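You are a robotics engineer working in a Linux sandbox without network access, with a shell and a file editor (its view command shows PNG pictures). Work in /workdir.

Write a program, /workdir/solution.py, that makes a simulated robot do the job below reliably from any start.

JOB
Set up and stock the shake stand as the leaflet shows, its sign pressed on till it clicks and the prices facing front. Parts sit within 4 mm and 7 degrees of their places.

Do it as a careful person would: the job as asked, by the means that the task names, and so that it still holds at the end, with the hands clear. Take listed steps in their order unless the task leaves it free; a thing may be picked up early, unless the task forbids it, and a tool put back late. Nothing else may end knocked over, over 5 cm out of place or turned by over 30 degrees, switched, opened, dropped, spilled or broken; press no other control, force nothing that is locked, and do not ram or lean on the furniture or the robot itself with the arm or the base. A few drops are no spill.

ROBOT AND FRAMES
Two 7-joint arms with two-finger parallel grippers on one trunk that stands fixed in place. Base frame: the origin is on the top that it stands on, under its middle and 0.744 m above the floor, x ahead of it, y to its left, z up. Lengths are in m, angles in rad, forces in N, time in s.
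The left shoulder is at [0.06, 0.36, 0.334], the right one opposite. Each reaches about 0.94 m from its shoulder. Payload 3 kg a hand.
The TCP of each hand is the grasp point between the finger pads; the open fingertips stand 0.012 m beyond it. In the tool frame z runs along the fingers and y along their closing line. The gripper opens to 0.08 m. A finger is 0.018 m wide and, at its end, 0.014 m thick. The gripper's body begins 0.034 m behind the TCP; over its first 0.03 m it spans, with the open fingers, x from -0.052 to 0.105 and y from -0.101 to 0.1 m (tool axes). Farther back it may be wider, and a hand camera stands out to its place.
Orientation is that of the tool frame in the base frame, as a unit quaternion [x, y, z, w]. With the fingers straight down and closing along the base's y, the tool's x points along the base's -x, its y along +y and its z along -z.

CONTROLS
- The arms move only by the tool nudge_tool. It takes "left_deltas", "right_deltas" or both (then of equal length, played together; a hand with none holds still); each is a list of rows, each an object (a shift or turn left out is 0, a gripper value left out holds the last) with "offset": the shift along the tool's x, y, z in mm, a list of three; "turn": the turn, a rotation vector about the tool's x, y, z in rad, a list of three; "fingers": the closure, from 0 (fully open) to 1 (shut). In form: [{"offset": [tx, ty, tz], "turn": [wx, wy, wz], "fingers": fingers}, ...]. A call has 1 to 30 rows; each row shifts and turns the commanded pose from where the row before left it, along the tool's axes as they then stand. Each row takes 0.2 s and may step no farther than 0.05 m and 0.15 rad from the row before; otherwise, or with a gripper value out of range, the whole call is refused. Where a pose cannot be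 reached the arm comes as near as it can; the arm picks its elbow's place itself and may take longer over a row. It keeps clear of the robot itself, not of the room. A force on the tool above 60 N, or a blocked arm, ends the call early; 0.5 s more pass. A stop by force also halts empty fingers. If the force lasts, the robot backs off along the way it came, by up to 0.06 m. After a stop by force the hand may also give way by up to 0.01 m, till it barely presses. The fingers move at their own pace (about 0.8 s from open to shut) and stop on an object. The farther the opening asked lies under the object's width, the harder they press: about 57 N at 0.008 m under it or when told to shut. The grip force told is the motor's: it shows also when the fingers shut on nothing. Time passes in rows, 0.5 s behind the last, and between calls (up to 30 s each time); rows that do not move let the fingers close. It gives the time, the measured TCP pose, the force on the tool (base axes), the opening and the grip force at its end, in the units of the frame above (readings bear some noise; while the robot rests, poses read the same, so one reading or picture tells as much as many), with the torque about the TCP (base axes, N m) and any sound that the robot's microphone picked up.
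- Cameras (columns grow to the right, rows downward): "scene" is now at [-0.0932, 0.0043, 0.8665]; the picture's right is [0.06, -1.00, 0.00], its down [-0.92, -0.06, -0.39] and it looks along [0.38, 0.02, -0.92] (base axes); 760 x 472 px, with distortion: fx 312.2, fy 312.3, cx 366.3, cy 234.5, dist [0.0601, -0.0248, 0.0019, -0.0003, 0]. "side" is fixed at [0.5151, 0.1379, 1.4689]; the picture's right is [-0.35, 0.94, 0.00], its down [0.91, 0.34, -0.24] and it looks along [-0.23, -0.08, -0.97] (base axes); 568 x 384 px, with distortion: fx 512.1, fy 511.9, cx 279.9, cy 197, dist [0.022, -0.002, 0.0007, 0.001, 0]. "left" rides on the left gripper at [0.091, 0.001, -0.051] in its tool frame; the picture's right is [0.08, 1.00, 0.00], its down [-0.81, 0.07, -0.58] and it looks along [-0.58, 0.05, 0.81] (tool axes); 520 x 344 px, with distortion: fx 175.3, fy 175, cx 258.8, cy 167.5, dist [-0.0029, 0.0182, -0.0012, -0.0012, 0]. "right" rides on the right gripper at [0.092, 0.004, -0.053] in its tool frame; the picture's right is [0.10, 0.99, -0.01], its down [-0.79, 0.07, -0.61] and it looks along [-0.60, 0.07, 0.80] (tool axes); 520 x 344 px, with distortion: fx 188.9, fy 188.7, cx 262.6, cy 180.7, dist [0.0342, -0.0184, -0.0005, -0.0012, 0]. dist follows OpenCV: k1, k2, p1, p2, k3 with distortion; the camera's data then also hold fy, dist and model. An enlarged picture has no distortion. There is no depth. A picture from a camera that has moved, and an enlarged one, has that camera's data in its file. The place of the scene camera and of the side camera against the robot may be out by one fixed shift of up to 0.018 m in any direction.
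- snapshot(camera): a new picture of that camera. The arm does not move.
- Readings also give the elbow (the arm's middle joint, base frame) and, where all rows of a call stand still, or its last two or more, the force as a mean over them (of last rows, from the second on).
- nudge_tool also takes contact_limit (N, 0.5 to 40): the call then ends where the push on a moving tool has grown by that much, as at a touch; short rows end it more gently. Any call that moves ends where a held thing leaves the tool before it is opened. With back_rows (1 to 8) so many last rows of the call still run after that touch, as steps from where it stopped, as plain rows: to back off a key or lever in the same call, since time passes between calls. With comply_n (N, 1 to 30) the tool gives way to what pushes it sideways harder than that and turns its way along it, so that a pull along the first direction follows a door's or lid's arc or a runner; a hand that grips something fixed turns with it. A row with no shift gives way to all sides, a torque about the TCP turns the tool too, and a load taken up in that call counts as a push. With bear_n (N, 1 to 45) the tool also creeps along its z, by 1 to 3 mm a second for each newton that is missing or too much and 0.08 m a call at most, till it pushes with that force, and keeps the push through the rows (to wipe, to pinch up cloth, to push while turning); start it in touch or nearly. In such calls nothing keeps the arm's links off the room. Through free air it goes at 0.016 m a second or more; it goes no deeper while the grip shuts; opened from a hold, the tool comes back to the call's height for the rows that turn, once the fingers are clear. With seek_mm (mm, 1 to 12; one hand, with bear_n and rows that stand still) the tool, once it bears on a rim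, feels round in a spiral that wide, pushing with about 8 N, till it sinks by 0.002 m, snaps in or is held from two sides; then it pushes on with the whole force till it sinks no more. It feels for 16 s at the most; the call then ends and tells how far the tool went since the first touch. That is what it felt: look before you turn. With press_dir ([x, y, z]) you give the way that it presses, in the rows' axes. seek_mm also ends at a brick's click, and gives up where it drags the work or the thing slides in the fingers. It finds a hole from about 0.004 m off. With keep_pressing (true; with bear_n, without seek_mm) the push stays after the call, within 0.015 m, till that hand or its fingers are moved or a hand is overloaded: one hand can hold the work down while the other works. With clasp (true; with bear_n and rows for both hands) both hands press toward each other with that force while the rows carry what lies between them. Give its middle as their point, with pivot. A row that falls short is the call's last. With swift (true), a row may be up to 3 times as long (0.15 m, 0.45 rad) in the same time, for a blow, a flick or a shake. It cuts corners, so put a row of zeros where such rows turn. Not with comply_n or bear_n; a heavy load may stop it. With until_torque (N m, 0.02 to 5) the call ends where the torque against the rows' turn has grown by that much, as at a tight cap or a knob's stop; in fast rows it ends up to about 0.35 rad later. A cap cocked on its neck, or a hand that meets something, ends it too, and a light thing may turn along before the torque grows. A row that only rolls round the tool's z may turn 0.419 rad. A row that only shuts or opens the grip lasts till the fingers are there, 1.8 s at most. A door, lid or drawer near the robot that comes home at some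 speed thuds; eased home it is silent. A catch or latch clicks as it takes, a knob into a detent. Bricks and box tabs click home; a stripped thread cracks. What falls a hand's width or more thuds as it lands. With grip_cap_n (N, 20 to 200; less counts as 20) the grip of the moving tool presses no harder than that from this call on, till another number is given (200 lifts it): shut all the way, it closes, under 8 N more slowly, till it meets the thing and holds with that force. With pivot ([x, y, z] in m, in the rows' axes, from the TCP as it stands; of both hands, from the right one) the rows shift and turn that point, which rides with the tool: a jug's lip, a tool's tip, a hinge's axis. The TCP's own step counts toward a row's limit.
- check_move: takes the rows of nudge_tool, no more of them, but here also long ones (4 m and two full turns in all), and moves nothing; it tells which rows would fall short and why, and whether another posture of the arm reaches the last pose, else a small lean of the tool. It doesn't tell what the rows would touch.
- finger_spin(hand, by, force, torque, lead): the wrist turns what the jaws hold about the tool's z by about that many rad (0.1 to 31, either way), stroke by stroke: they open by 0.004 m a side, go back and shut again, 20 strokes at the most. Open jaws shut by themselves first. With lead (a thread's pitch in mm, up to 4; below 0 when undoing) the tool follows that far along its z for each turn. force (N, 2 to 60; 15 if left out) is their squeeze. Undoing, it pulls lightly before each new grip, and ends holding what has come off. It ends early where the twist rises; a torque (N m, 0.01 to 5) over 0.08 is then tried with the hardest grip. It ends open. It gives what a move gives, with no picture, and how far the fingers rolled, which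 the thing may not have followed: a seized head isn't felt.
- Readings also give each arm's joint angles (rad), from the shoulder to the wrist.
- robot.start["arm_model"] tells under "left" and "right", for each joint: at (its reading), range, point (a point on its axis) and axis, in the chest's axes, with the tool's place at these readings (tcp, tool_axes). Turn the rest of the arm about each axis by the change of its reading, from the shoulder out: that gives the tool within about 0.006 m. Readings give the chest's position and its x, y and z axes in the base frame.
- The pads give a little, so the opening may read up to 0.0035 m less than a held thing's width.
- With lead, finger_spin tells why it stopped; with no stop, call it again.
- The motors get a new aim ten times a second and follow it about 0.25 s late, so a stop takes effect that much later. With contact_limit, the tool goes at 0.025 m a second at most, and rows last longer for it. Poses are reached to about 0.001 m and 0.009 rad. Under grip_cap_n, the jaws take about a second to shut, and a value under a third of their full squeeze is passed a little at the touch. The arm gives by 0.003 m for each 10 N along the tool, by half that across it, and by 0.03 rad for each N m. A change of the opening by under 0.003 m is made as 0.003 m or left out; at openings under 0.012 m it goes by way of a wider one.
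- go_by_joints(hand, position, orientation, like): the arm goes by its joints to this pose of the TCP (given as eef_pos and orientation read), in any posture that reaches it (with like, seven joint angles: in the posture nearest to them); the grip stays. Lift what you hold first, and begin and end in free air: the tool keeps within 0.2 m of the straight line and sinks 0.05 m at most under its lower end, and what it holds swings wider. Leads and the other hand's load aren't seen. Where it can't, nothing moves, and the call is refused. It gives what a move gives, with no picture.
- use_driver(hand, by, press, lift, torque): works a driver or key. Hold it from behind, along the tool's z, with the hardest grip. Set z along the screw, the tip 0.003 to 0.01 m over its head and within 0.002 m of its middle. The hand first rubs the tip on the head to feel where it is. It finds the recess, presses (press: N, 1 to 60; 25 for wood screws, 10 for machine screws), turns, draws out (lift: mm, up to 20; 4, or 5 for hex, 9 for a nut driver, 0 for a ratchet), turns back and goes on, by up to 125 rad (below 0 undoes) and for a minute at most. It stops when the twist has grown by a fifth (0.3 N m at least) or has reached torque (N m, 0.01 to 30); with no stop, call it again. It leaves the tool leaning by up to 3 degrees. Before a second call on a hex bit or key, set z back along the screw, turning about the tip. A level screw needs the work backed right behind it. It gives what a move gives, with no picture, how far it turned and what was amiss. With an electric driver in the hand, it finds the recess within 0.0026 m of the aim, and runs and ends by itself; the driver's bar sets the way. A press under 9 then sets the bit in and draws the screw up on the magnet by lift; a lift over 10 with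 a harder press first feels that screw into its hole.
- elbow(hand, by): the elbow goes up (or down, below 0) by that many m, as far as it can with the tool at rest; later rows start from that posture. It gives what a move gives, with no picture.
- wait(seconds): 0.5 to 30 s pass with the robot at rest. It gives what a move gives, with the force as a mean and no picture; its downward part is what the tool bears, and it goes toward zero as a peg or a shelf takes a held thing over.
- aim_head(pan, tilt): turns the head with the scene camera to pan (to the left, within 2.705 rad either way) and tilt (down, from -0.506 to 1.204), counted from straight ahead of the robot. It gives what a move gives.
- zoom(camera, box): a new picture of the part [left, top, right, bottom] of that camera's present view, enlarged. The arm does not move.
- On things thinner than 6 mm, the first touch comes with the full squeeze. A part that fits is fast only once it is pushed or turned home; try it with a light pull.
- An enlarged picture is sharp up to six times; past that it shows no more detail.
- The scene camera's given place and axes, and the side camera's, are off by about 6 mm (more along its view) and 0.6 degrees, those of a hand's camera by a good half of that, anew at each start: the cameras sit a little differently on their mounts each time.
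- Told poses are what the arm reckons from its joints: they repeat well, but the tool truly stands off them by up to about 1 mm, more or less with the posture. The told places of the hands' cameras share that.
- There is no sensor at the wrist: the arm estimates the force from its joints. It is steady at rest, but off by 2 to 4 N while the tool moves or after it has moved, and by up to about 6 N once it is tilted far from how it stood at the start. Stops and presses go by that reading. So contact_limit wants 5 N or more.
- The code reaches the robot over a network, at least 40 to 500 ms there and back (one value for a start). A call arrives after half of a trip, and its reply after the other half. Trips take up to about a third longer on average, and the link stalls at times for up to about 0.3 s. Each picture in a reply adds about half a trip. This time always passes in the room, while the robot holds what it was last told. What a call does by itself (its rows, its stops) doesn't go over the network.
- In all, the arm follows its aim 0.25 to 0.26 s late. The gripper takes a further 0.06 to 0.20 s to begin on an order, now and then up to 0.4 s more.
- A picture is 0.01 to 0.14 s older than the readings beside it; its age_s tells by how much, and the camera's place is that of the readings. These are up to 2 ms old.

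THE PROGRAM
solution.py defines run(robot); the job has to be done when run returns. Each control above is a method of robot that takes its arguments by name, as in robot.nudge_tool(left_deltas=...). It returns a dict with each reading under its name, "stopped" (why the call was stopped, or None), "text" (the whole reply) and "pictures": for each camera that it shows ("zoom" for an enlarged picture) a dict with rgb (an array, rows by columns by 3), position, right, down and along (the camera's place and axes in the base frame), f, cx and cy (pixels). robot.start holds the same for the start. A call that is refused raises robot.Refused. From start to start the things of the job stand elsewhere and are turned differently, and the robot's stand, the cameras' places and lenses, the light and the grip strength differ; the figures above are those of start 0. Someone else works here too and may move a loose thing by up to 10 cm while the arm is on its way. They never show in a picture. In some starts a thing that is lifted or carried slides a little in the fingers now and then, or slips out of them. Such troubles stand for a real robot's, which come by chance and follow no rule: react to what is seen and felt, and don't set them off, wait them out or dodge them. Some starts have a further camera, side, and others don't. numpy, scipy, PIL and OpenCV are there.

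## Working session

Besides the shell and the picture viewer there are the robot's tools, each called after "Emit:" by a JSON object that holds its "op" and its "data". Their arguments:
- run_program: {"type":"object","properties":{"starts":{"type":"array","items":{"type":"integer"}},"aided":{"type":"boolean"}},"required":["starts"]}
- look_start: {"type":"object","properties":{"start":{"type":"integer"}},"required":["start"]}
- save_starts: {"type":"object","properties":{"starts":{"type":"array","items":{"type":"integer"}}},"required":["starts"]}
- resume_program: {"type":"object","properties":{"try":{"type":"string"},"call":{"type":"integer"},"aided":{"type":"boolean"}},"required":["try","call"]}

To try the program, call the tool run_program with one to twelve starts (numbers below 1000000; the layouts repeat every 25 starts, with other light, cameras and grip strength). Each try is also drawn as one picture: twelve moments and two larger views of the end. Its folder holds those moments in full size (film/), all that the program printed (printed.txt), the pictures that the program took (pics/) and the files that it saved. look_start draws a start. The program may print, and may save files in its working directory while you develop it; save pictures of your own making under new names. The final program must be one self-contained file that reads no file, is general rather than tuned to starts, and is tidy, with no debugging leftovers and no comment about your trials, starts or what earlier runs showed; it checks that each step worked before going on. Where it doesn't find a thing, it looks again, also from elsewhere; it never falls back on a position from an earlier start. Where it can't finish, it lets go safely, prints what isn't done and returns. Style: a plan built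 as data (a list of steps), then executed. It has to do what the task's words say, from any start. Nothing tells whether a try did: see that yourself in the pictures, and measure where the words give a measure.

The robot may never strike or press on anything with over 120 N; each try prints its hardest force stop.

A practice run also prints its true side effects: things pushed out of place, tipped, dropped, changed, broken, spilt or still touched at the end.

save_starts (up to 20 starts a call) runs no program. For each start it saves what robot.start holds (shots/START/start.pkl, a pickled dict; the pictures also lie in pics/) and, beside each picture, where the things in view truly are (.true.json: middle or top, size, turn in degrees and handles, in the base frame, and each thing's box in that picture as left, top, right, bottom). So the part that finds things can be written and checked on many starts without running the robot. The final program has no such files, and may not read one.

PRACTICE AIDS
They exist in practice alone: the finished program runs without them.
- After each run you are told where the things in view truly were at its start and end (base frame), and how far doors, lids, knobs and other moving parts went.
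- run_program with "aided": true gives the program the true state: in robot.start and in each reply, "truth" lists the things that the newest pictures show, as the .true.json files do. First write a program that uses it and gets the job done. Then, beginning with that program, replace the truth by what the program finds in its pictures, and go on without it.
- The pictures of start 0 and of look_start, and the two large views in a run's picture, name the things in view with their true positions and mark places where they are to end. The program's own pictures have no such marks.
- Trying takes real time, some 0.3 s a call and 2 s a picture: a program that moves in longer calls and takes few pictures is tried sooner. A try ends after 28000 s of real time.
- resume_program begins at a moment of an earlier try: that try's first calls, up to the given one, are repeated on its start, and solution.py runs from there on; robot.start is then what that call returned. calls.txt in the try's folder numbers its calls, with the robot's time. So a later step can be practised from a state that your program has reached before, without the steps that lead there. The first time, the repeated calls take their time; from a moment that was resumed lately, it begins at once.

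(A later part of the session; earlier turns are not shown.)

View /workdir/v/a.png

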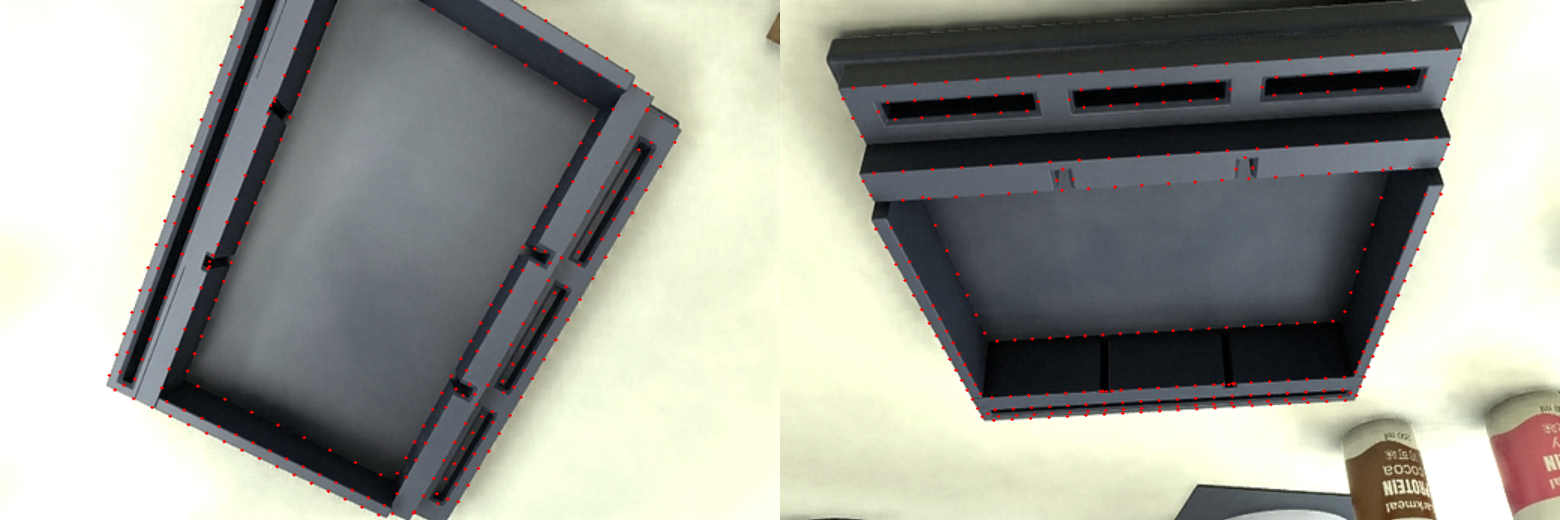

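```bash
cd /workdir && ls && ls src dev runs && wc -l src/* dev/* && cat src/10_geometry.py src/20_arm.py src/30_solids.py
```

```text
dev
mont.py
pics
runs
shots
solution.py
src
start0
v
dev:
e1.py
e2.py
e3.py
e4.py
fitbase.py
lib0.py
t1.py
tools.py

runs:
002_start0
003_start0
004_start0
006_start0
007_start5

src:
10_geometry.py
20_arm.py
30_solids.py
40_views.py
50_rig.py
60_motion.py
   76 src/10_geometry.py
  122 src/20_arm.py
  126 src/30_solids.py
  118 src/40_views.py
   92 src/50_rig.py
  161 src/60_motion.py
   18 dev/e1.py
   39 dev/e2.py
   42 dev/e3.py
   41 dev/e4.py
   50 dev/fitbase.py
   59 dev/lib0.py
   35 dev/t1.py
   43 dev/tools.py
 1022 total
import itertools
from dataclasses import dataclass, field

import cv2
import numpy as np
from scipy import ndimage
from scipy.optimize import least_squares
from scipy.spatial.transform import Rotation

MM = 0.001
UP = np.array([0.0, 0.0, 1.0])
HANDS = ("left", "right")


class Trouble(Exception):
    """A step did not work out; the message says why."""


# ---------------------------------------------------------------------------
# Poses (4 x 4 matrices)
# ---------------------------------------------------------------------------

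def shift(x=0.0, y=0.0, z=0.0):
    pose = np.eye(4)
    pose[:3, 3] = x, y, z
    return pose


def turn(x=0.0, y=0.0, z=0.0):
    pose = np.eye(4)
    pose[:3, :3] = cv2.Rodrigues(np.array([x, y, z], float))[0]
    return pose


def inverse(pose):
    out = np.eye(4)
    out[:3, :3] = pose[:3, :3].T
    out[:3, 3] = -pose[:3, :3].T @ pose[:3, 3]
    return out


def apply(pose, points):
    return np.asarray(points, float) @ pose[:3, :3].T + pose[:3, 3]


def rotation_vector(pose):
    return Rotation.from_matrix(pose[:3, :3]).as_rotvec()


def small_motion(values):
    """The pose of a shift (first three values) and a rotation vector."""
    return shift(*values[:3]) @ turn(*values[3:6])


def yaw_of(pose):
    return float(np.arctan2(pose[1, 0], pose[0, 0]))


def gap_between(a, b):
    """Distance and angle from pose a to pose b."""
    step = inverse(a) @ b
    return np.linalg.norm(step[:3, 3]), np.linalg.norm(rotation_vector(step))


def blend(a, b, share):
    pose = a @ turn(*(rotation_vector(inverse(a) @ b) * share))
    pose[:3, 3] = a[:3, 3] + (b[:3, 3] - a[:3, 3]) * share
    return pose


def unit(vector):
    vector = np.asarray(vector, float)
    return vector / np.maximum(np.linalg.norm(vector, axis=-1, keepdims=True), 1e-12)


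FINGERS_DOWN = turn(y=np.pi)


# ---------------------------------------------------------------------------
# Arm kinematics
# ---------------------------------------------------------------------------

LINK_A = (0, 0, 0, 0.0825, -0.0825, 0, 0.088)
LINK_D = (0, 0, 0.316, 0, 0.384, 0, 0)
LINK_TWIST = np.pi / 2 * np.array([0, -1, 1, 1, -1, 1, 1])
JOINT_SIGN = np.array([1, 1, 1, -1, 1, -1, 1])
JOINT_ZERO = np.array([0, 0, 0, 0, 0, np.pi, np.pi / 4])
LAST_LINK_TO_TOOL = shift(z=0.207) @ turn(z=0.75 * np.pi)

# Balls that cover the links: link number, middle in the link's frame, radius (mm).
LINK_BALLS = np.array([
    (1, 0, -72, 0, 57), (1, 0, -30, 0, 60), (1, 0, -25, -70, 60),
    (2, 0, 0, 30, 60), (2, 0, 0, 72, 57), (2, 0, -70, 30, 60), (2, 0, -120, 0, 60),
    (2, 0, -170, 0, 60), (3, 0, 0, -100, 60), (3, 20, 20, -55, 55), (3, 82, 60, 0, 55),
    (3, 82, 20, 0, 55), (4, 0, 0, 20, 55), (4, 0, 0, 60, 55), (4, -60, 50, 20, 55),
    (4, -82, 95, 0, 58), (5, 0, 0, -255, 57), (5, 0, 0, -220, 57), (5, 0, 45, -180, 48),
    (5, 0, 75, -140, 33), (5, 0, 85, -105, 32), (5, 0, 88, -70, 34), (5, 0, 85, -40, 42),
    (5, 0, 80, 0, 52), (5, 0, 45, 0, 50), (6, 0, 0, 5, 50), (6, 45, 10, 0, 48),
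    (6, 88, 35, 0, 50), (6, 88, -10, 0, 47), (7, 0, 0, 62, 47), (7, 38, 38, 80, 25),
    (7, 52, 52, 84, 20)], float)


class Arm:
    """Kinematics of one arm. Joint angles are counted as the robot reads them."""

    def __init__(self, hand, start):
        model = start["arm_model"][hand]
        self.hand = hand
        self.low, self.high = np.array(model["range"]).T
        self.shoulder = np.add(start["chest position"], model["point"][0])
        self.mirror = np.diag([1.0, np.sign(model["axis"][0][2]), 1.0, 1.0])
        self.root = shift(*self.shoulder) @ self.mirror
        self.tip = LAST_LINK_TO_TOOL @ self.mirror

    def frames(self, joints):
        """Frames of the seven links and of the tool: (postures, 8, 4, 4)."""
        angles = np.atleast_2d(joints) * JOINT_SIGN + JOINT_ZERO
        cos, sin = np.cos(angles), np.sin(angles)
        cos_t, sin_t = np.cos(LINK_TWIST), np.sin(LINK_TWIST)
        steps = np.zeros(angles.shape + (4, 4))
        steps[..., 0, 0], steps[..., 0, 1], steps[..., 0, 3] = cos, -sin, LINK_A
        steps[..., 1, 0], steps[..., 1, 1] = sin * cos_t, cos * cos_t
        steps[..., 2, 0], steps[..., 2, 1] = sin * sin_t, cos * sin_t
        steps[..., 1, 2], steps[..., 1, 3] = -sin_t, -sin_t * LINK_D
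        steps[..., 2, 2], steps[..., 2, 3] = cos_t, cos_t * LINK_D
        steps[..., 3, 3] = 1
        frames = np.empty((len(angles), 8, 4, 4))
        frame = self.root
        for link in range(7):
            frame = frames[:, link] = frame @ steps[:, link]
        frames[:, 7] = frame @ self.tip
        return frames

    def tool(self, joints):
        return self.frames(joints)[0, 7]

    @staticmethod
    def balls(frames):
        """Middles of LINK_BALLS for each posture."""
        own = frames[:, LINK_BALLS[:, 0].astype(int) - 1]
        return np.einsum("nbij,bj->nbi", own[..., :3, :3], LINK_BALLS[:, 1:4] * MM) + own[..., :3, 3]

    def slack(self, joints):
        """How far the tightest joint is from the end of its range."""
        return np.minimum(joints - self.low, self.high - joints).min(axis=-1)

    def postures(self, pose, count=96):
        """Postures that reach the pose, solved in closed form for many last-joint angles."""
        last = np.linalg.inv(self.root) @ pose @ np.linalg.inv(self.tip)
        q7 = np.tile(np.linspace(self.low[6], self.high[6], count) + JOINT_ZERO[6], 2)
        branch = np.repeat([1.0, -1.0], count)
        x6 = np.outer(np.cos(q7), last[:3, 0]) - np.outer(np.sin(q7), last[:3, 1])
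        y6 = np.broadcast_to(-last[:3, 2], x6.shape)
        wrist = last[:3, 3] - LINK_A[6] * x6
        a, upper, fore = LINK_A[3], LINK_D[2], LINK_D[4]
        long_a, long_b = np.hypot(a, upper), np.hypot(a, fore)
        with np.errstate(invalid="ignore"):
            inner = np.arccos((long_a ** 2 + long_b ** 2 - (wrist ** 2).sum(1)) / (2 * long_a * long_b))
            bend = np.pi + np.arctan2(a, upper) + np.arctan2(a, fore) - inner
            along = fore + upper * np.cos(bend) + a * np.sin(bend)
            on_x, on_y = (wrist * x6).sum(1), (wrist * y6).sum(1)
            q6 = np.arctan2(on_x, on_y) + branch * np.arccos(along / np.hypot(on_x, on_y))
        q6 = (q6 + 1) % (2 * np.pi) - 1
        z5 = np.sin(q6)[:, None] * x6 + np.cos(q6)[:, None] * y6
        x5 = np.cos(q6)[:, None] * x6 - np.sin(q6)[:, None] * y6
        across = a * np.cos(bend) - upper * np.sin(bend) - a
        x4 = (wrist - along[:, None] * z5) / across[:, None]
        q5 = np.arctan2((np.cross(x4, x5) * z5).sum(1), (x4 * x5).sum(1))
        z3 = np.cos(bend)[:, None] * z5 - np.sin(bend)[:, None] * x4
        x3 = np.sin(bend)[:, None] * z5 + np.cos(bend)[:, None] * x4
        y3 = np.cross(z3, x3)
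        found = []
        for side in (1, -1):
            q1 = np.arctan2(side * z3[:, 1], side * z3[:, 0])
            q2 = side * np.arccos(np.clip(z3[:, 2], -1, 1))
            q3 = np.arctan2(side * y3[:, 2], -side * x3[:, 2])
            found.append(np.stack([q1, q2, q3, -bend, q5, q6, q7], axis=1))
        joints = (np.concatenate(found) - JOINT_ZERO) * JOINT_SIGN
        joints = joints[np.isfinite(joints).all(axis=1)]
        return joints[self.slack(joints) > 0]

    def follow(self, joints, pose):
        """The postures at a nearby pose that the least joint motion leads to, and which got there."""
        joints = np.array(np.atleast_2d(joints), float)
        for _ in range(8):
            frames = self.frames(joints)
            tool = frames[:, 7]
            twist = 0.5 * np.cross(tool[:, :3, :3], pose[:3, :3], axis=-2).sum(axis=-1)
            error = np.concatenate([pose[:3, 3] - tool[:, :3, 3], twist], axis=1)
            if np.abs(error).max() < 2e-4:
                break
            axes = frames[:, :7, :3, 2] * JOINT_SIGN[:, None] * self.mirror[1, 1]
            arms = tool[:, None, :3, 3] - frames[:, :7, :3, 3]
            columns = np.concatenate([np.cross(axes, arms), axes], axis=2)
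            gram = columns.transpose(0, 2, 1) @ columns + 1e-5 * np.eye(6)
            step = (columns @ np.linalg.solve(gram, error[..., None]))[..., 0]
            joints += step / np.maximum(1, np.abs(step).max(axis=1, keepdims=True) / 0.25)
        return joints, np.abs(error).max(axis=1) < 1e-3


# ---------------------------------------------------------------------------
# Solids, and the shapes of the robot's body and hands
# ---------------------------------------------------------------------------

@dataclass
class Solid:
    """A box, or a cylinder about its z axis, given by its middle and half sizes."""
    pose: np.ndarray
    half: np.ndarray
    round: bool = False

    def placed(self, pose, scale=1.0):
        own = self.pose.copy()
        own[:3, 3] *= scale
        return Solid(pose @ own, self.half * scale, self.round)

    def grown(self, margin):
        return Solid(self.pose, self.half + margin, self.round)

    def points(self, spacing=0.025):
        """Points spread over the solid."""
        xs, ys, zs = (np.linspace(-h, h, int(2 * h / spacing) + 2) for h in self.half)
        if self.round:
            ring = np.linspace(0, 2 * np.pi, 10, endpoint=False)
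            grid = [(self.half[0] * np.cos(a), self.half[0] * np.sin(a), z) for a in ring for z in zs]
        else:
            grid = list(itertools.product(xs, ys, zs))
        return apply(self.pose, grid)


def box(xs, ys, zs):
    """A box from its spans in mm."""
    spans = np.array([xs, ys, zs], float) * MM
    return Solid(shift(*spans.mean(axis=1)), np.ptp(spans, axis=1) / 2)


def drum(radius, zs, x=0, y=0):
    """An upright cylinder from its measures in mm."""
    solid = box((x - radius, x + radius), (y - radius, y + radius), zs)
    solid.round = True
    return solid


class Obstacles:
    """Many solids, stacked for fast queries."""

    def __init__(self, solids):
        self.axes = np.array([s.pose[:3, :3] for s in solids], np.float32).reshape(-1, 3, 3)
        self.offsets = np.array([s.pose[:3, 3] @ s.pose[:3, :3] for s in solids], np.float32).reshape(-1, 3)
        self.half = np.array([s.half for s in solids], np.float32).reshape(-1, 3)
        self.round = np.array([s.round for s in solids], bool)

    def local(self, points):
        flat = np.asarray(points, np.float32).reshape(-1, 3)
        return [flat @ self.axes[:, :, k].T - self.offsets[:, k] for k in range(3)]

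    def distance(self, points):
        """Signed distance from each point to the nearest solid."""
        x, y, z = self.local(points)
        x[:, self.round] = np.hypot(x[:, self.round], y[:, self.round])
        y[:, self.round] = 0
        x, y, z = (np.abs(v) - self.half[:, k] for k, v in enumerate((x, y, z)))
        outside = np.sqrt(sum(np.maximum(v, 0) ** 2 for v in (x, y, z)))
        inside = np.minimum(np.maximum(np.maximum(x, y), z), 0)
        return (outside + inside).min(axis=1, initial=9.0).reshape(np.shape(points)[:-1])

    def hide(self, eye, points, depth=0.0):
        """Which points the solids, taken smaller by depth all round, hide from the eye."""
        ends, origin = self.local(points), self.local(eye)
        ways = [end - o for end, o in zip(ends, origin)]
        half = self.half - depth
        enter, leave = np.zeros_like(ways[0]), np.ones_like(ways[0])
        for k in range(3):
            way = np.where(np.abs(ways[k]) < 1e-9, 1e-9, ways[k])
            a, b = (-half[:, k] - origin[k]) / way, (half[:, k] - origin[k]) / way
            enter, leave = np.maximum(enter, np.minimum(a, b)), np.minimum(leave, np.maximum(a, b))
        square = np.maximum(ways[0] ** 2 + ways[1] ** 2, 1e-12)
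        nearest = -(origin[0] * ways[0] + origin[1] * ways[1]) / square
        spread = nearest ** 2 - (origin[0] ** 2 + origin[1] ** 2 - half[:, 0] ** 2) / square
        spread = np.sqrt(np.maximum(spread, 0))
        enter = np.where(self.round, np.maximum(enter, nearest - spread), enter)
        leave = np.where(self.round, np.minimum(leave, nearest + spread), leave)
        return (leave > enter).any(axis=1)


def ball_grid(xs, ys, zs, radius):
    return [(x, y, z, radius) for x in xs for y in ys for z in zs]


# Balls (x, y, z, radius) in the tool frame: the gripper's body, the block on it and its camera.
HAND_BALLS = MM * np.array(
    ball_grid([0], np.linspace(-83, 83, 9), [-53, -71, -90], 20)
    + ball_grid([-14, 14], np.linspace(-96, 96, 13), [-39], 5)
    + ball_grid([-48], [-12, 0, 12], [-49, -63, -77], 5) + ball_grid([-34], [-9, 9], [-52], 7)
    + [(92, 0, -66, 22), (66, 0, -78, 10), (45, 0, -86, 12)], float)

HAND_SOLIDS = [box((-20, 20), (-102, 102), (-106, -34)), box((-52, -28), (-16, 16), (-81, -45))]
CAMERA_SOLIDS = [box((74, 110), (-18, 18), (-84, -48)), box((20, 80), (-7, 7), (-98, -66))]


def finger_balls(opening):
    finger = np.array(ball_grid([-7, 0, 7], [2, 12], [10, 3, -4], 2)
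                      + ball_grid([-5, 5], [17], [-14], 5) + ball_grid([-4, 4], [19], [-27], 7), float) * MM
    finger[:, 1] += opening / 2
    return np.concatenate([finger, finger * [1, -1, 1, 1]])


def finger_solids(opening):
    gap = opening / 2 / MM
    return [box(xs, (side * (gap + near), side * (gap + far)), zs) for side in (-1, 1)
            for xs, near, far, zs in (((-9, 9), 0, 15, (-6, 12)), ((-10, 10), 8, 21, (-14, -6)),
                                      ((-11, 11), 12, 27, (-34, -14)))]


def trunk_solids(arms):
    """The head's pole and the feet of the arms."""
    lean = shift(z=0.1) @ turn(y=-0.23)
    solids = [drum(60, (0, 60)), box((-130, 62), (-25, 25), (50, 112)), drum(25, (0, 850)).placed(lean)]
    for arm in arms:
        foot = shift(*arm.shoulder[:2])
        solids += [s.placed(foot) for s in (drum(75, (0, 45)), drum(60, (0, 260)),
                                            box((-155, -10), (-95, 95), (0, 45)),
                                            box((-140, 0), (-65, 65), (0, 140)))]
    return solids
```

```bash
cd /workdir && cat src/40_views.py src/50_rig.py src/60_motion.py
```

```text
# ---------------------------------------------------------------------------
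# Pictures, and edges in them
# ---------------------------------------------------------------------------

class View:
    """A picture with its camera. The mount is the camera's true pose against the told one."""

    def __init__(self, camera, picture, mount, covers=()):
        self.camera, self.rgb, self.covers = camera, picture["rgb"], list(covers)
        self.told = shift(*picture["position"])
        axes = np.array([picture["right"], picture["down"], picture["along"]]).T
        self.told[:3, :3] = Rotation.from_matrix(axes).as_matrix()
        self.pose = self.told @ mount
        self.focal = np.array([picture["f"], picture.get("fy", picture["f"])])
        self.centre = np.array([picture["cx"], picture["cy"]])
        self.lens = np.array(picture.get("dist", np.zeros(5)), float)
        self.size = np.array(self.rgb.shape[1::-1])
        self.image = self.rgb.astype(np.float32)

    @property
    def eye(self):
        return self.pose[:3, 3]

    def pixels(self, local):
        """Pixels of points given in the camera's frame."""
        x, y = (local[..., k] / np.maximum(local[..., 2], 1e-3) for k in (0, 1))
        k1, k2, p1, p2, _ = self.lens
        square = np.minimum(x * x + y * y, ((self.size / 1.8 / self.focal) ** 2).sum())
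        radial = 1 + k1 * square + k2 * square ** 2
        bent = (x * radial + 2 * p1 * x * y + p2 * (square + 2 * x * x),
                y * radial + 2 * p2 * x * y + p1 * (square + 2 * y * y))
        return np.stack(bent, axis=-1) * self.focal + self.centre

    def project(self, points):
        return self.pixels(apply(inverse(self.pose), points))

    def rays(self, pixels):
        matrix = np.array([[self.focal[0], 0, self.centre[0]], [0, self.focal[1], self.centre[1]], [0, 0, 1]])
        flat = cv2.undistortPoints(np.array(pixels, float).reshape(-1, 1, 2), matrix, self.lens)[:, 0]
        return np.c_[flat, np.ones(len(flat))] @ self.pose[:3, :3].T

    def frames(self, points, border=2):
        """Which points fall within the picture."""
        local = apply(inverse(self.pose), points)
        pixels = self.pixels(local)
        return (local[..., 2] > 0.01) & ((pixels >= border) & (pixels <= self.size - 1 - border)).all(axis=-1)

    def shows(self, points, solids=(), depth=0.0):
        """Which points are within the picture and hidden neither by the robot nor by the solids."""
        return self.frames(points) & ~Obstacles([*self.covers, *solids]).hide(self.eye, points, depth)

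    def sample(self, pixels, image=None):
        """Colours at an array of pixels with two or more axes before the last."""
        grid = pixels.reshape(len(pixels), -1, 2).astype(np.float32)
        colours = cv2.remap(self.image if image is None else image, grid, None, cv2.INTER_LINEAR,
                            borderMode=cv2.BORDER_REPLICATE)
        return colours.reshape(pixels.shape[:-1] + colours.shape[2:])

    def colours(self, points):
        return self.sample(self.project(points))


PIECE = 7.0


def outline(*corners, closed=False, piece=PIECE):
    """Cuts a polyline (mm) into short pieces, each given by its two ends (m)."""
    corners = np.array(corners + corners[:1] if closed else corners, float)
    pieces = []
    for a, b in zip(corners, corners[1:]):
        stops = np.linspace(a, b, max(1, round(np.linalg.norm(b - a) / piece)) + 1)
        pieces += zip(stops, stops[1:])
    return np.array(pieces) * MM


def rectangle(xs, ys, z):
    return outline((xs[0], ys[0], z), (xs[1], ys[0], z), (xs[1], ys[1], z), (xs[0], ys[1], z), closed=True)


class EdgeScan:
    """The contrast in a view across pieces of edge, up to a reach (m) to both sides."""

    def __init__(self, view, pieces, reach):
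        ends = view.project(pieces)
        along = ends[:, 1] - ends[:, 0]
        self.middles = view.project(pieces.mean(axis=1))
        self.normals = unit(along[:, ::-1] * [1, -1])
        self.pixel = apply(inverse(view.pose), pieces.mean(axis=1))[:, 2] / view.focal[0]
        self.span = int(np.ceil(reach / np.percentile(self.pixel, 20))) + 3
        steps = np.arange(-self.span, self.span + 1)
        grid = (self.middles[:, None, None] + steps[:, None, None] * self.normals[:, None, None]
                + np.linspace(-0.42, 0.42, 9)[:, None] * along[:, None, None])
        profile = view.sample(grid).mean(axis=2)
        self.slopes = ndimage.gaussian_filter1d(profile, 0.8, axis=1, order=1, mode="nearest")
        self.contrast = np.sqrt((self.slopes ** 2).mean(axis=2))
        self.contrast[~((grid[:, :, 4] >= 1) & (grid[:, :, 4] <= view.size - 2)).all(axis=2)] = 0
        before, here, after = self.contrast[:, :-2], self.contrast[:, 1:-1], self.contrast[:, 2:]
        self.floor = 0.35 + 2.0 * np.percentile(self.contrast, 25)
        peak = (here > before) & (here >= after) & (here > self.floor) & (before > 0) & (after > 0)
        self.offsets = steps[1:-1] + 0.5 * peak * (before - after) / np.minimum(before - 2 * here + after, -1e-6)
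        self.strength = peak * here / (here + 2 * self.floor)

    def nearest(self, width):
        """For each piece, the offset (pixels) of the likeliest edge and its weight."""
        spread = np.maximum(width / self.pixel, 0.9)[:, None]
        score = self.strength * np.exp(-0.5 * (self.offsets / spread) ** 2)
        best = np.arange(len(score)), score.argmax(axis=1)
        return self.offsets[best], self.strength[best] * (np.abs(self.offsets[best]) < 2.5 * spread[:, 0])

    def score(self, offsets, width):
        """How well the pieces lie on edges when they are displaced by offsets (tries, pieces)."""
        spread = max(width / np.median(self.pixel), 0.8)
        steps = np.arange(-int(3 * spread), int(3 * spread) + 1)
        ridge = ndimage.grey_dilation(self.strength, structure=-0.25 * (steps[None] / spread) ** 2)
        columns = np.clip(np.rint(offsets).astype(int) + self.span - 1, 0, ridge.shape[1] - 1)
        return ridge[np.arange(len(ridge)), columns].sum(axis=-1)


# ---------------------------------------------------------------------------
# The robot's controls
# ---------------------------------------------------------------------------

FULL_OPENING = 0.08


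class Rig:
    """Calls the robot and keeps its latest readings."""

    def __init__(self, robot):
        self.robot = robot
        self.readings = robot.start
        self.arms = {hand: Arm(hand, robot.start) for hand in HANDS}
        self.trunk = Obstacles(trunk_solids(self.arms.values()))
        self.aims = {hand: self.pose(hand) for hand in HANDS}

    def call(self, control, **arguments):
        try:
            reply = getattr(self.robot, control)(**arguments)
        except self.robot.Refused as refusal:
            raise Trouble(f"{control} was refused: {refusal}") from refusal
        if "left_eef_pos" in reply:
            self.readings = reply
        return reply

    def pose(self, hand):
        pose = shift(*self.readings[f"{hand}_eef_pos"])
        pose[:3, :3] = Rotation.from_quat(self.readings[f"{hand}_orientation"]).as_matrix()
        return pose

    def joints(self, hand):
        return np.array(self.readings[f"{hand}_joint angles"])

    def opening(self, hand):
        return self.readings[f"{hand}_opening"]

    def force(self, hand):
        return np.array(self.readings[f"{hand}_contact_force"])

    @staticmethod
    def rows(start, poses, speed):
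        """Rows that lead through the poses at about that speed."""
        rows = []
        for pose in poses:
            distance, angle = gap_between(start, pose)
            count = int(max(distance / (0.2 * speed), angle / 0.12)) + 1
            stages = [blend(start, pose, k / count) for k in range(count + 1)]
            for a, b in zip(stages, stages[1:]):
                step = inverse(a) @ b
                rows.append({"offset": (step[:3, 3] / MM).tolist(), "turn": rotation_vector(step).tolist()})
            start = pose
        return rows

    def nudge(self, hand, rows, **options):
        return self.call("nudge_tool", **{f"{hand}_deltas": rows}, **options)

    def glide(self, hand, *poses, speed=0.1, **options):
        """Moves the tool straight through the poses; tells whether nothing stopped it."""
        rows = self.rows(self.aims[hand], poses, speed) + [{}]
        for first in range(0, len(rows), 30):
            if self.nudge(hand, rows[first:first + 30], **options)["stopped"]:
                self.aims[hand] = self.pose(hand)
                return False
        return self.arrived(hand, poses[-1])

    def arrived(self, hand, aim):
        distance, angle = gap_between(self.pose(hand), aim)
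        there = distance < 0.004 and angle < 0.03
        self.aims[hand] = aim if there else self.pose(hand)
        return there

    def swing(self, hand, route):
        """Moves by the joints along a route, in legs that keep the tool near a straight line."""
        arm = self.arms[hand]
        for start, goal in zip(route, route[1:]):
            track = arm.frames(np.linspace(start, goal, 13))[:, 7, :3, 3]
            bulge = np.linalg.norm(track - np.linspace(track[0], track[-1], 13), axis=1).max()
            if bulge > 0.15 or track[:, 2].min() < track[[0, -1], 2].min() - 0.035:
                self.swing(hand, [start, (start + goal) / 2, goal])
                continue
            pose = arm.tool(goal)
            reply = self.call("go_by_joints", hand=hand, position=pose[:3, 3].tolist(), like=goal.tolist(),
                              orientation=Rotation.from_matrix(pose[:3, :3]).as_quat().tolist())
            if not self.arrived(hand, pose) and reply["stopped"]:
                raise Trouble(f"the {hand} arm was stopped: {reply['stopped']}")

    def set_opening(self, hand, opening, **options):
        closure = float(np.clip(1 - opening / FULL_OPENING, 0, 1))
        self.nudge(hand, [{"fingers": closure}, {}], **options)


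# ---------------------------------------------------------------------------
# Free space and paths
# ---------------------------------------------------------------------------

SELF_GAP = 0.012
LINK_GAP = 0.012
TRAVEL_GAP = 0.022
JOINT_SLACK = 0.04
JOINT_WEIGHT = np.array([1.0, 1.0, 0.8, 0.8, 0.5, 0.5, 0.25])
LINK_RADII = LINK_BALLS[:, 4] * MM


def ball_gaps(points_a, radii_a, points_b, radii_b):
    """Least gap between two sets of balls, for each posture."""
    square = ((points_a ** 2).sum(-1)[..., :, None] + (points_b ** 2).sum(-1)[..., None, :]
              - 2 * points_a @ np.swapaxes(points_b, -1, -2))
    return (np.sqrt(np.maximum(square, 0)) - radii_a[:, None] - radii_b).min(axis=(-1, -2))


def carried_points(tools, points):
    return points @ np.swapaxes(tools[:, :3, :3], 1, 2) + tools[:, None, :3, 3]


class Space:
    """The room that one arm has, with a given opening and load, among given solids."""

    def __init__(self, rig, hand, solids, opening, load=(), other_joints=None):
        self.arm = rig.arms[hand]
        self.things, self.trunk = Obstacles(solids), rig.trunk
        load_balls = [np.pad(solid.points(), ((0, 0), (0, 1))) for solid in load]
        balls = np.concatenate([HAND_BALLS, finger_balls(opening), *load_balls])
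        self.points, self.radii = balls[:, :3], balls[:, 3]
        other = other_hand(hand)
        frames = rig.arms[other].frames(rig.joints(other) if other_joints is None else other_joints)
        other_balls = np.concatenate([HAND_BALLS[HAND_BALLS[:, 3] > 0.015], [[0, 0, -0.03, 0.06]]])
        self.other_points = np.concatenate([Arm.balls(frames)[0], apply(frames[0, 7], other_balls[:, :3])])
        self.other_radii = np.concatenate([LINK_RADII, other_balls[:, 3]])

    def hand_gap(self, poses):
        """Gap from the hand and its load to the things, for each tool pose."""
        points = carried_points(np.reshape(poses, (-1, 4, 4)), self.points)
        return (self.things.distance(points) - self.radii).min(axis=1)

    def hand_trunk_gap(self, poses):
        points = carried_points(np.reshape(poses, (-1, 4, 4)), self.points)
        return (self.trunk.distance(points) - self.radii).min(axis=1)

    def link_gaps(self, frames):
        """Gaps from the links to the things, and from the arm to the rest of the robot."""
        links, hand = Arm.balls(frames), carried_points(frames[:, 7], self.points)
        number = LINK_BALLS[:, 0]
        moving, wrist, shoulder = number >= 3, number >= 6, number <= 2
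        far_from_hand = (number <= 4) | ((number == 5) & (LINK_BALLS[:, 3] < -100))
        to_things = (self.things.distance(links[:, moving]) - LINK_RADII[moving]).min(axis=1)
        to_robot = np.minimum.reduce([
            (self.trunk.distance(links[:, moving]) - LINK_RADII[moving]).min(axis=1),
            ball_gaps(links[:, wrist], LINK_RADII[wrist], links[:, shoulder], LINK_RADII[shoulder]),
            ball_gaps(hand, self.radii, links[:, far_from_hand], LINK_RADII[far_from_hand]),
            ball_gaps(links, LINK_RADII, self.other_points, self.other_radii) - 0.015,
            ball_gaps(hand, self.radii, self.other_points, self.other_radii) - 0.015])
        return to_things, to_robot

    def travel_room(self, joints):
        """How much more room each posture has than free travel needs."""
        frames = self.arm.frames(joints)
        to_things, to_robot = self.link_gaps(frames)
        return np.minimum(np.minimum(to_things, self.hand_gap(frames[:, 7])) - TRAVEL_GAP,
                          np.minimum(to_robot, self.hand_trunk_gap(frames[:, 7])) - SELF_GAP)

    def best_posture(self, poses, near=None, travel=True):
        """The best way through a chain of close poses: its cost, and its posture at the last."""
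        if self.hand_trunk_gap(poses).min() < SELF_GAP:
            return np.inf, None
        joints = self.arm.postures(poses[0])
        joints = joints[self.arm.slack(joints) > JOINT_SLACK]
        joints = joints[np.unique(np.round(joints / 0.2), axis=0, return_index=True)[1]]
        strain = np.zeros(len(joints))
        for pose in poses:
            if len(joints):
                joints, reached = self.arm.follow(joints, pose)
                strain = np.maximum(strain, self.strain(joints))
                keep = reached & np.isfinite(strain)
                joints, strain = joints[keep], strain[keep]
        if travel and len(joints):
            keep = self.travel_room(joints) > -0.006
            joints, strain = joints[keep], strain[keep]
        if not len(joints):
            return np.inf, None
        cost = strain + 0.25 * joints[:, 2] ** 2 + 0.1 * joints[:, 0] ** 2 + 0.06 * joints[:, 4] ** 2
        if near is not None:
            cost = cost + 0.25 * np.linalg.norm((joints - near) * JOINT_WEIGHT, axis=1)
        return cost.min(), joints[np.argmin(cost)]

    def strain(self, joints):
        """A cost that grows as a posture nears an obstacle, a joint's end or a stretched arm."""
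        to_things, to_robot = self.link_gaps(self.arm.frames(joints))
        spare = np.array([(to_things - LINK_GAP) / 0.025, (to_robot - SELF_GAP) / 0.02,
                          (self.arm.slack(joints) - JOINT_SLACK) / 0.15, (joints[:, 3] - 0.75) / 0.4])
        return np.where(spare.min(axis=0) < 0, np.inf, 1.5 * (np.maximum(1 - spare, 0) ** 2).sum(axis=0))

    def passes(self, a, b, need):
        count = int(np.abs((b - a) * JOINT_WEIGHT).sum() / 0.05) + 2
        samples = np.linspace(a, b, count)
        return all(self.travel_room(part).min() >= need for part in (samples[::6], samples))

    def path(self, start, goal):
        """Postures that lead from start to goal by straight joint moves, or None."""
        need = min(0.0, self.travel_room(np.array([start, goal])).min() - 0.002)
        if self.passes(start, goal, need):
            return [start, goal]
        trees = [self.raised(end, need) for end in (start, goal)]
        pairs = itertools.product(range(len(trees[0])), range(len(trees[1])))
        for i, j in sorted(pairs, key=sum):
            if self.passes(trees[0][i][-1], trees[1][j][-1], need):
                return self.shortened(trees[0][i] + trees[1][j][::-1], need)
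        chance = np.random.default_rng(0)
        for attempt in range(600):
            centre = start + (goal - start) * chance.random()
            aim = centre + chance.normal(size=7) * (0.4 + attempt / 300)
            aim = np.clip(aim, self.arm.low + 0.15, self.arm.high - 0.15)
            if self.travel_room(aim)[0] < 0.01:
                continue
            grown = [self.grow(tree, aim, need) for tree in trees]
            if all(grown):
                return self.shortened(trees[0][-1] + trees[1][-1][-2::-1], need)
        return None

    def raised(self, joints, need):
        """Routes that lift the tool straight up from a posture."""
        routes = [[joints]]
        for _ in range(4):
            last = routes[-1][-1]
            (higher,), (reached,) = self.arm.follow(last, shift(z=0.06) @ self.arm.tool(last))
            if not reached or self.arm.slack(higher) < JOINT_SLACK or not self.passes(last, higher, need):
                break
            routes.append(routes[-1] + [higher])
        return routes

    def grow(self, routes, aim, need):
        """Extends the nearest route toward the aim; tells whether it got there."""
        route = min(routes, key=lambda r: np.linalg.norm((r[-1] - aim) * JOINT_WEIGHT))
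        for share in (1.0, 0.5, 0.2):
            end = route[-1] + (aim - route[-1]) * share
            if self.passes(route[-1], end, need):
                routes.append(route + [end])
                return share == 1.0
        return False

    def shortened(self, route, need):
        short, at = [route[0]], 0
        while at < len(route) - 1:
            at = next(k for k in range(len(route) - 1, at, -1)
                      if k == at + 1 or self.passes(route[at], route[k], need))
            short.append(route[at])
        return short


def other_hand(hand):
    return HANDS[1 - HANDS.index(hand)]
```

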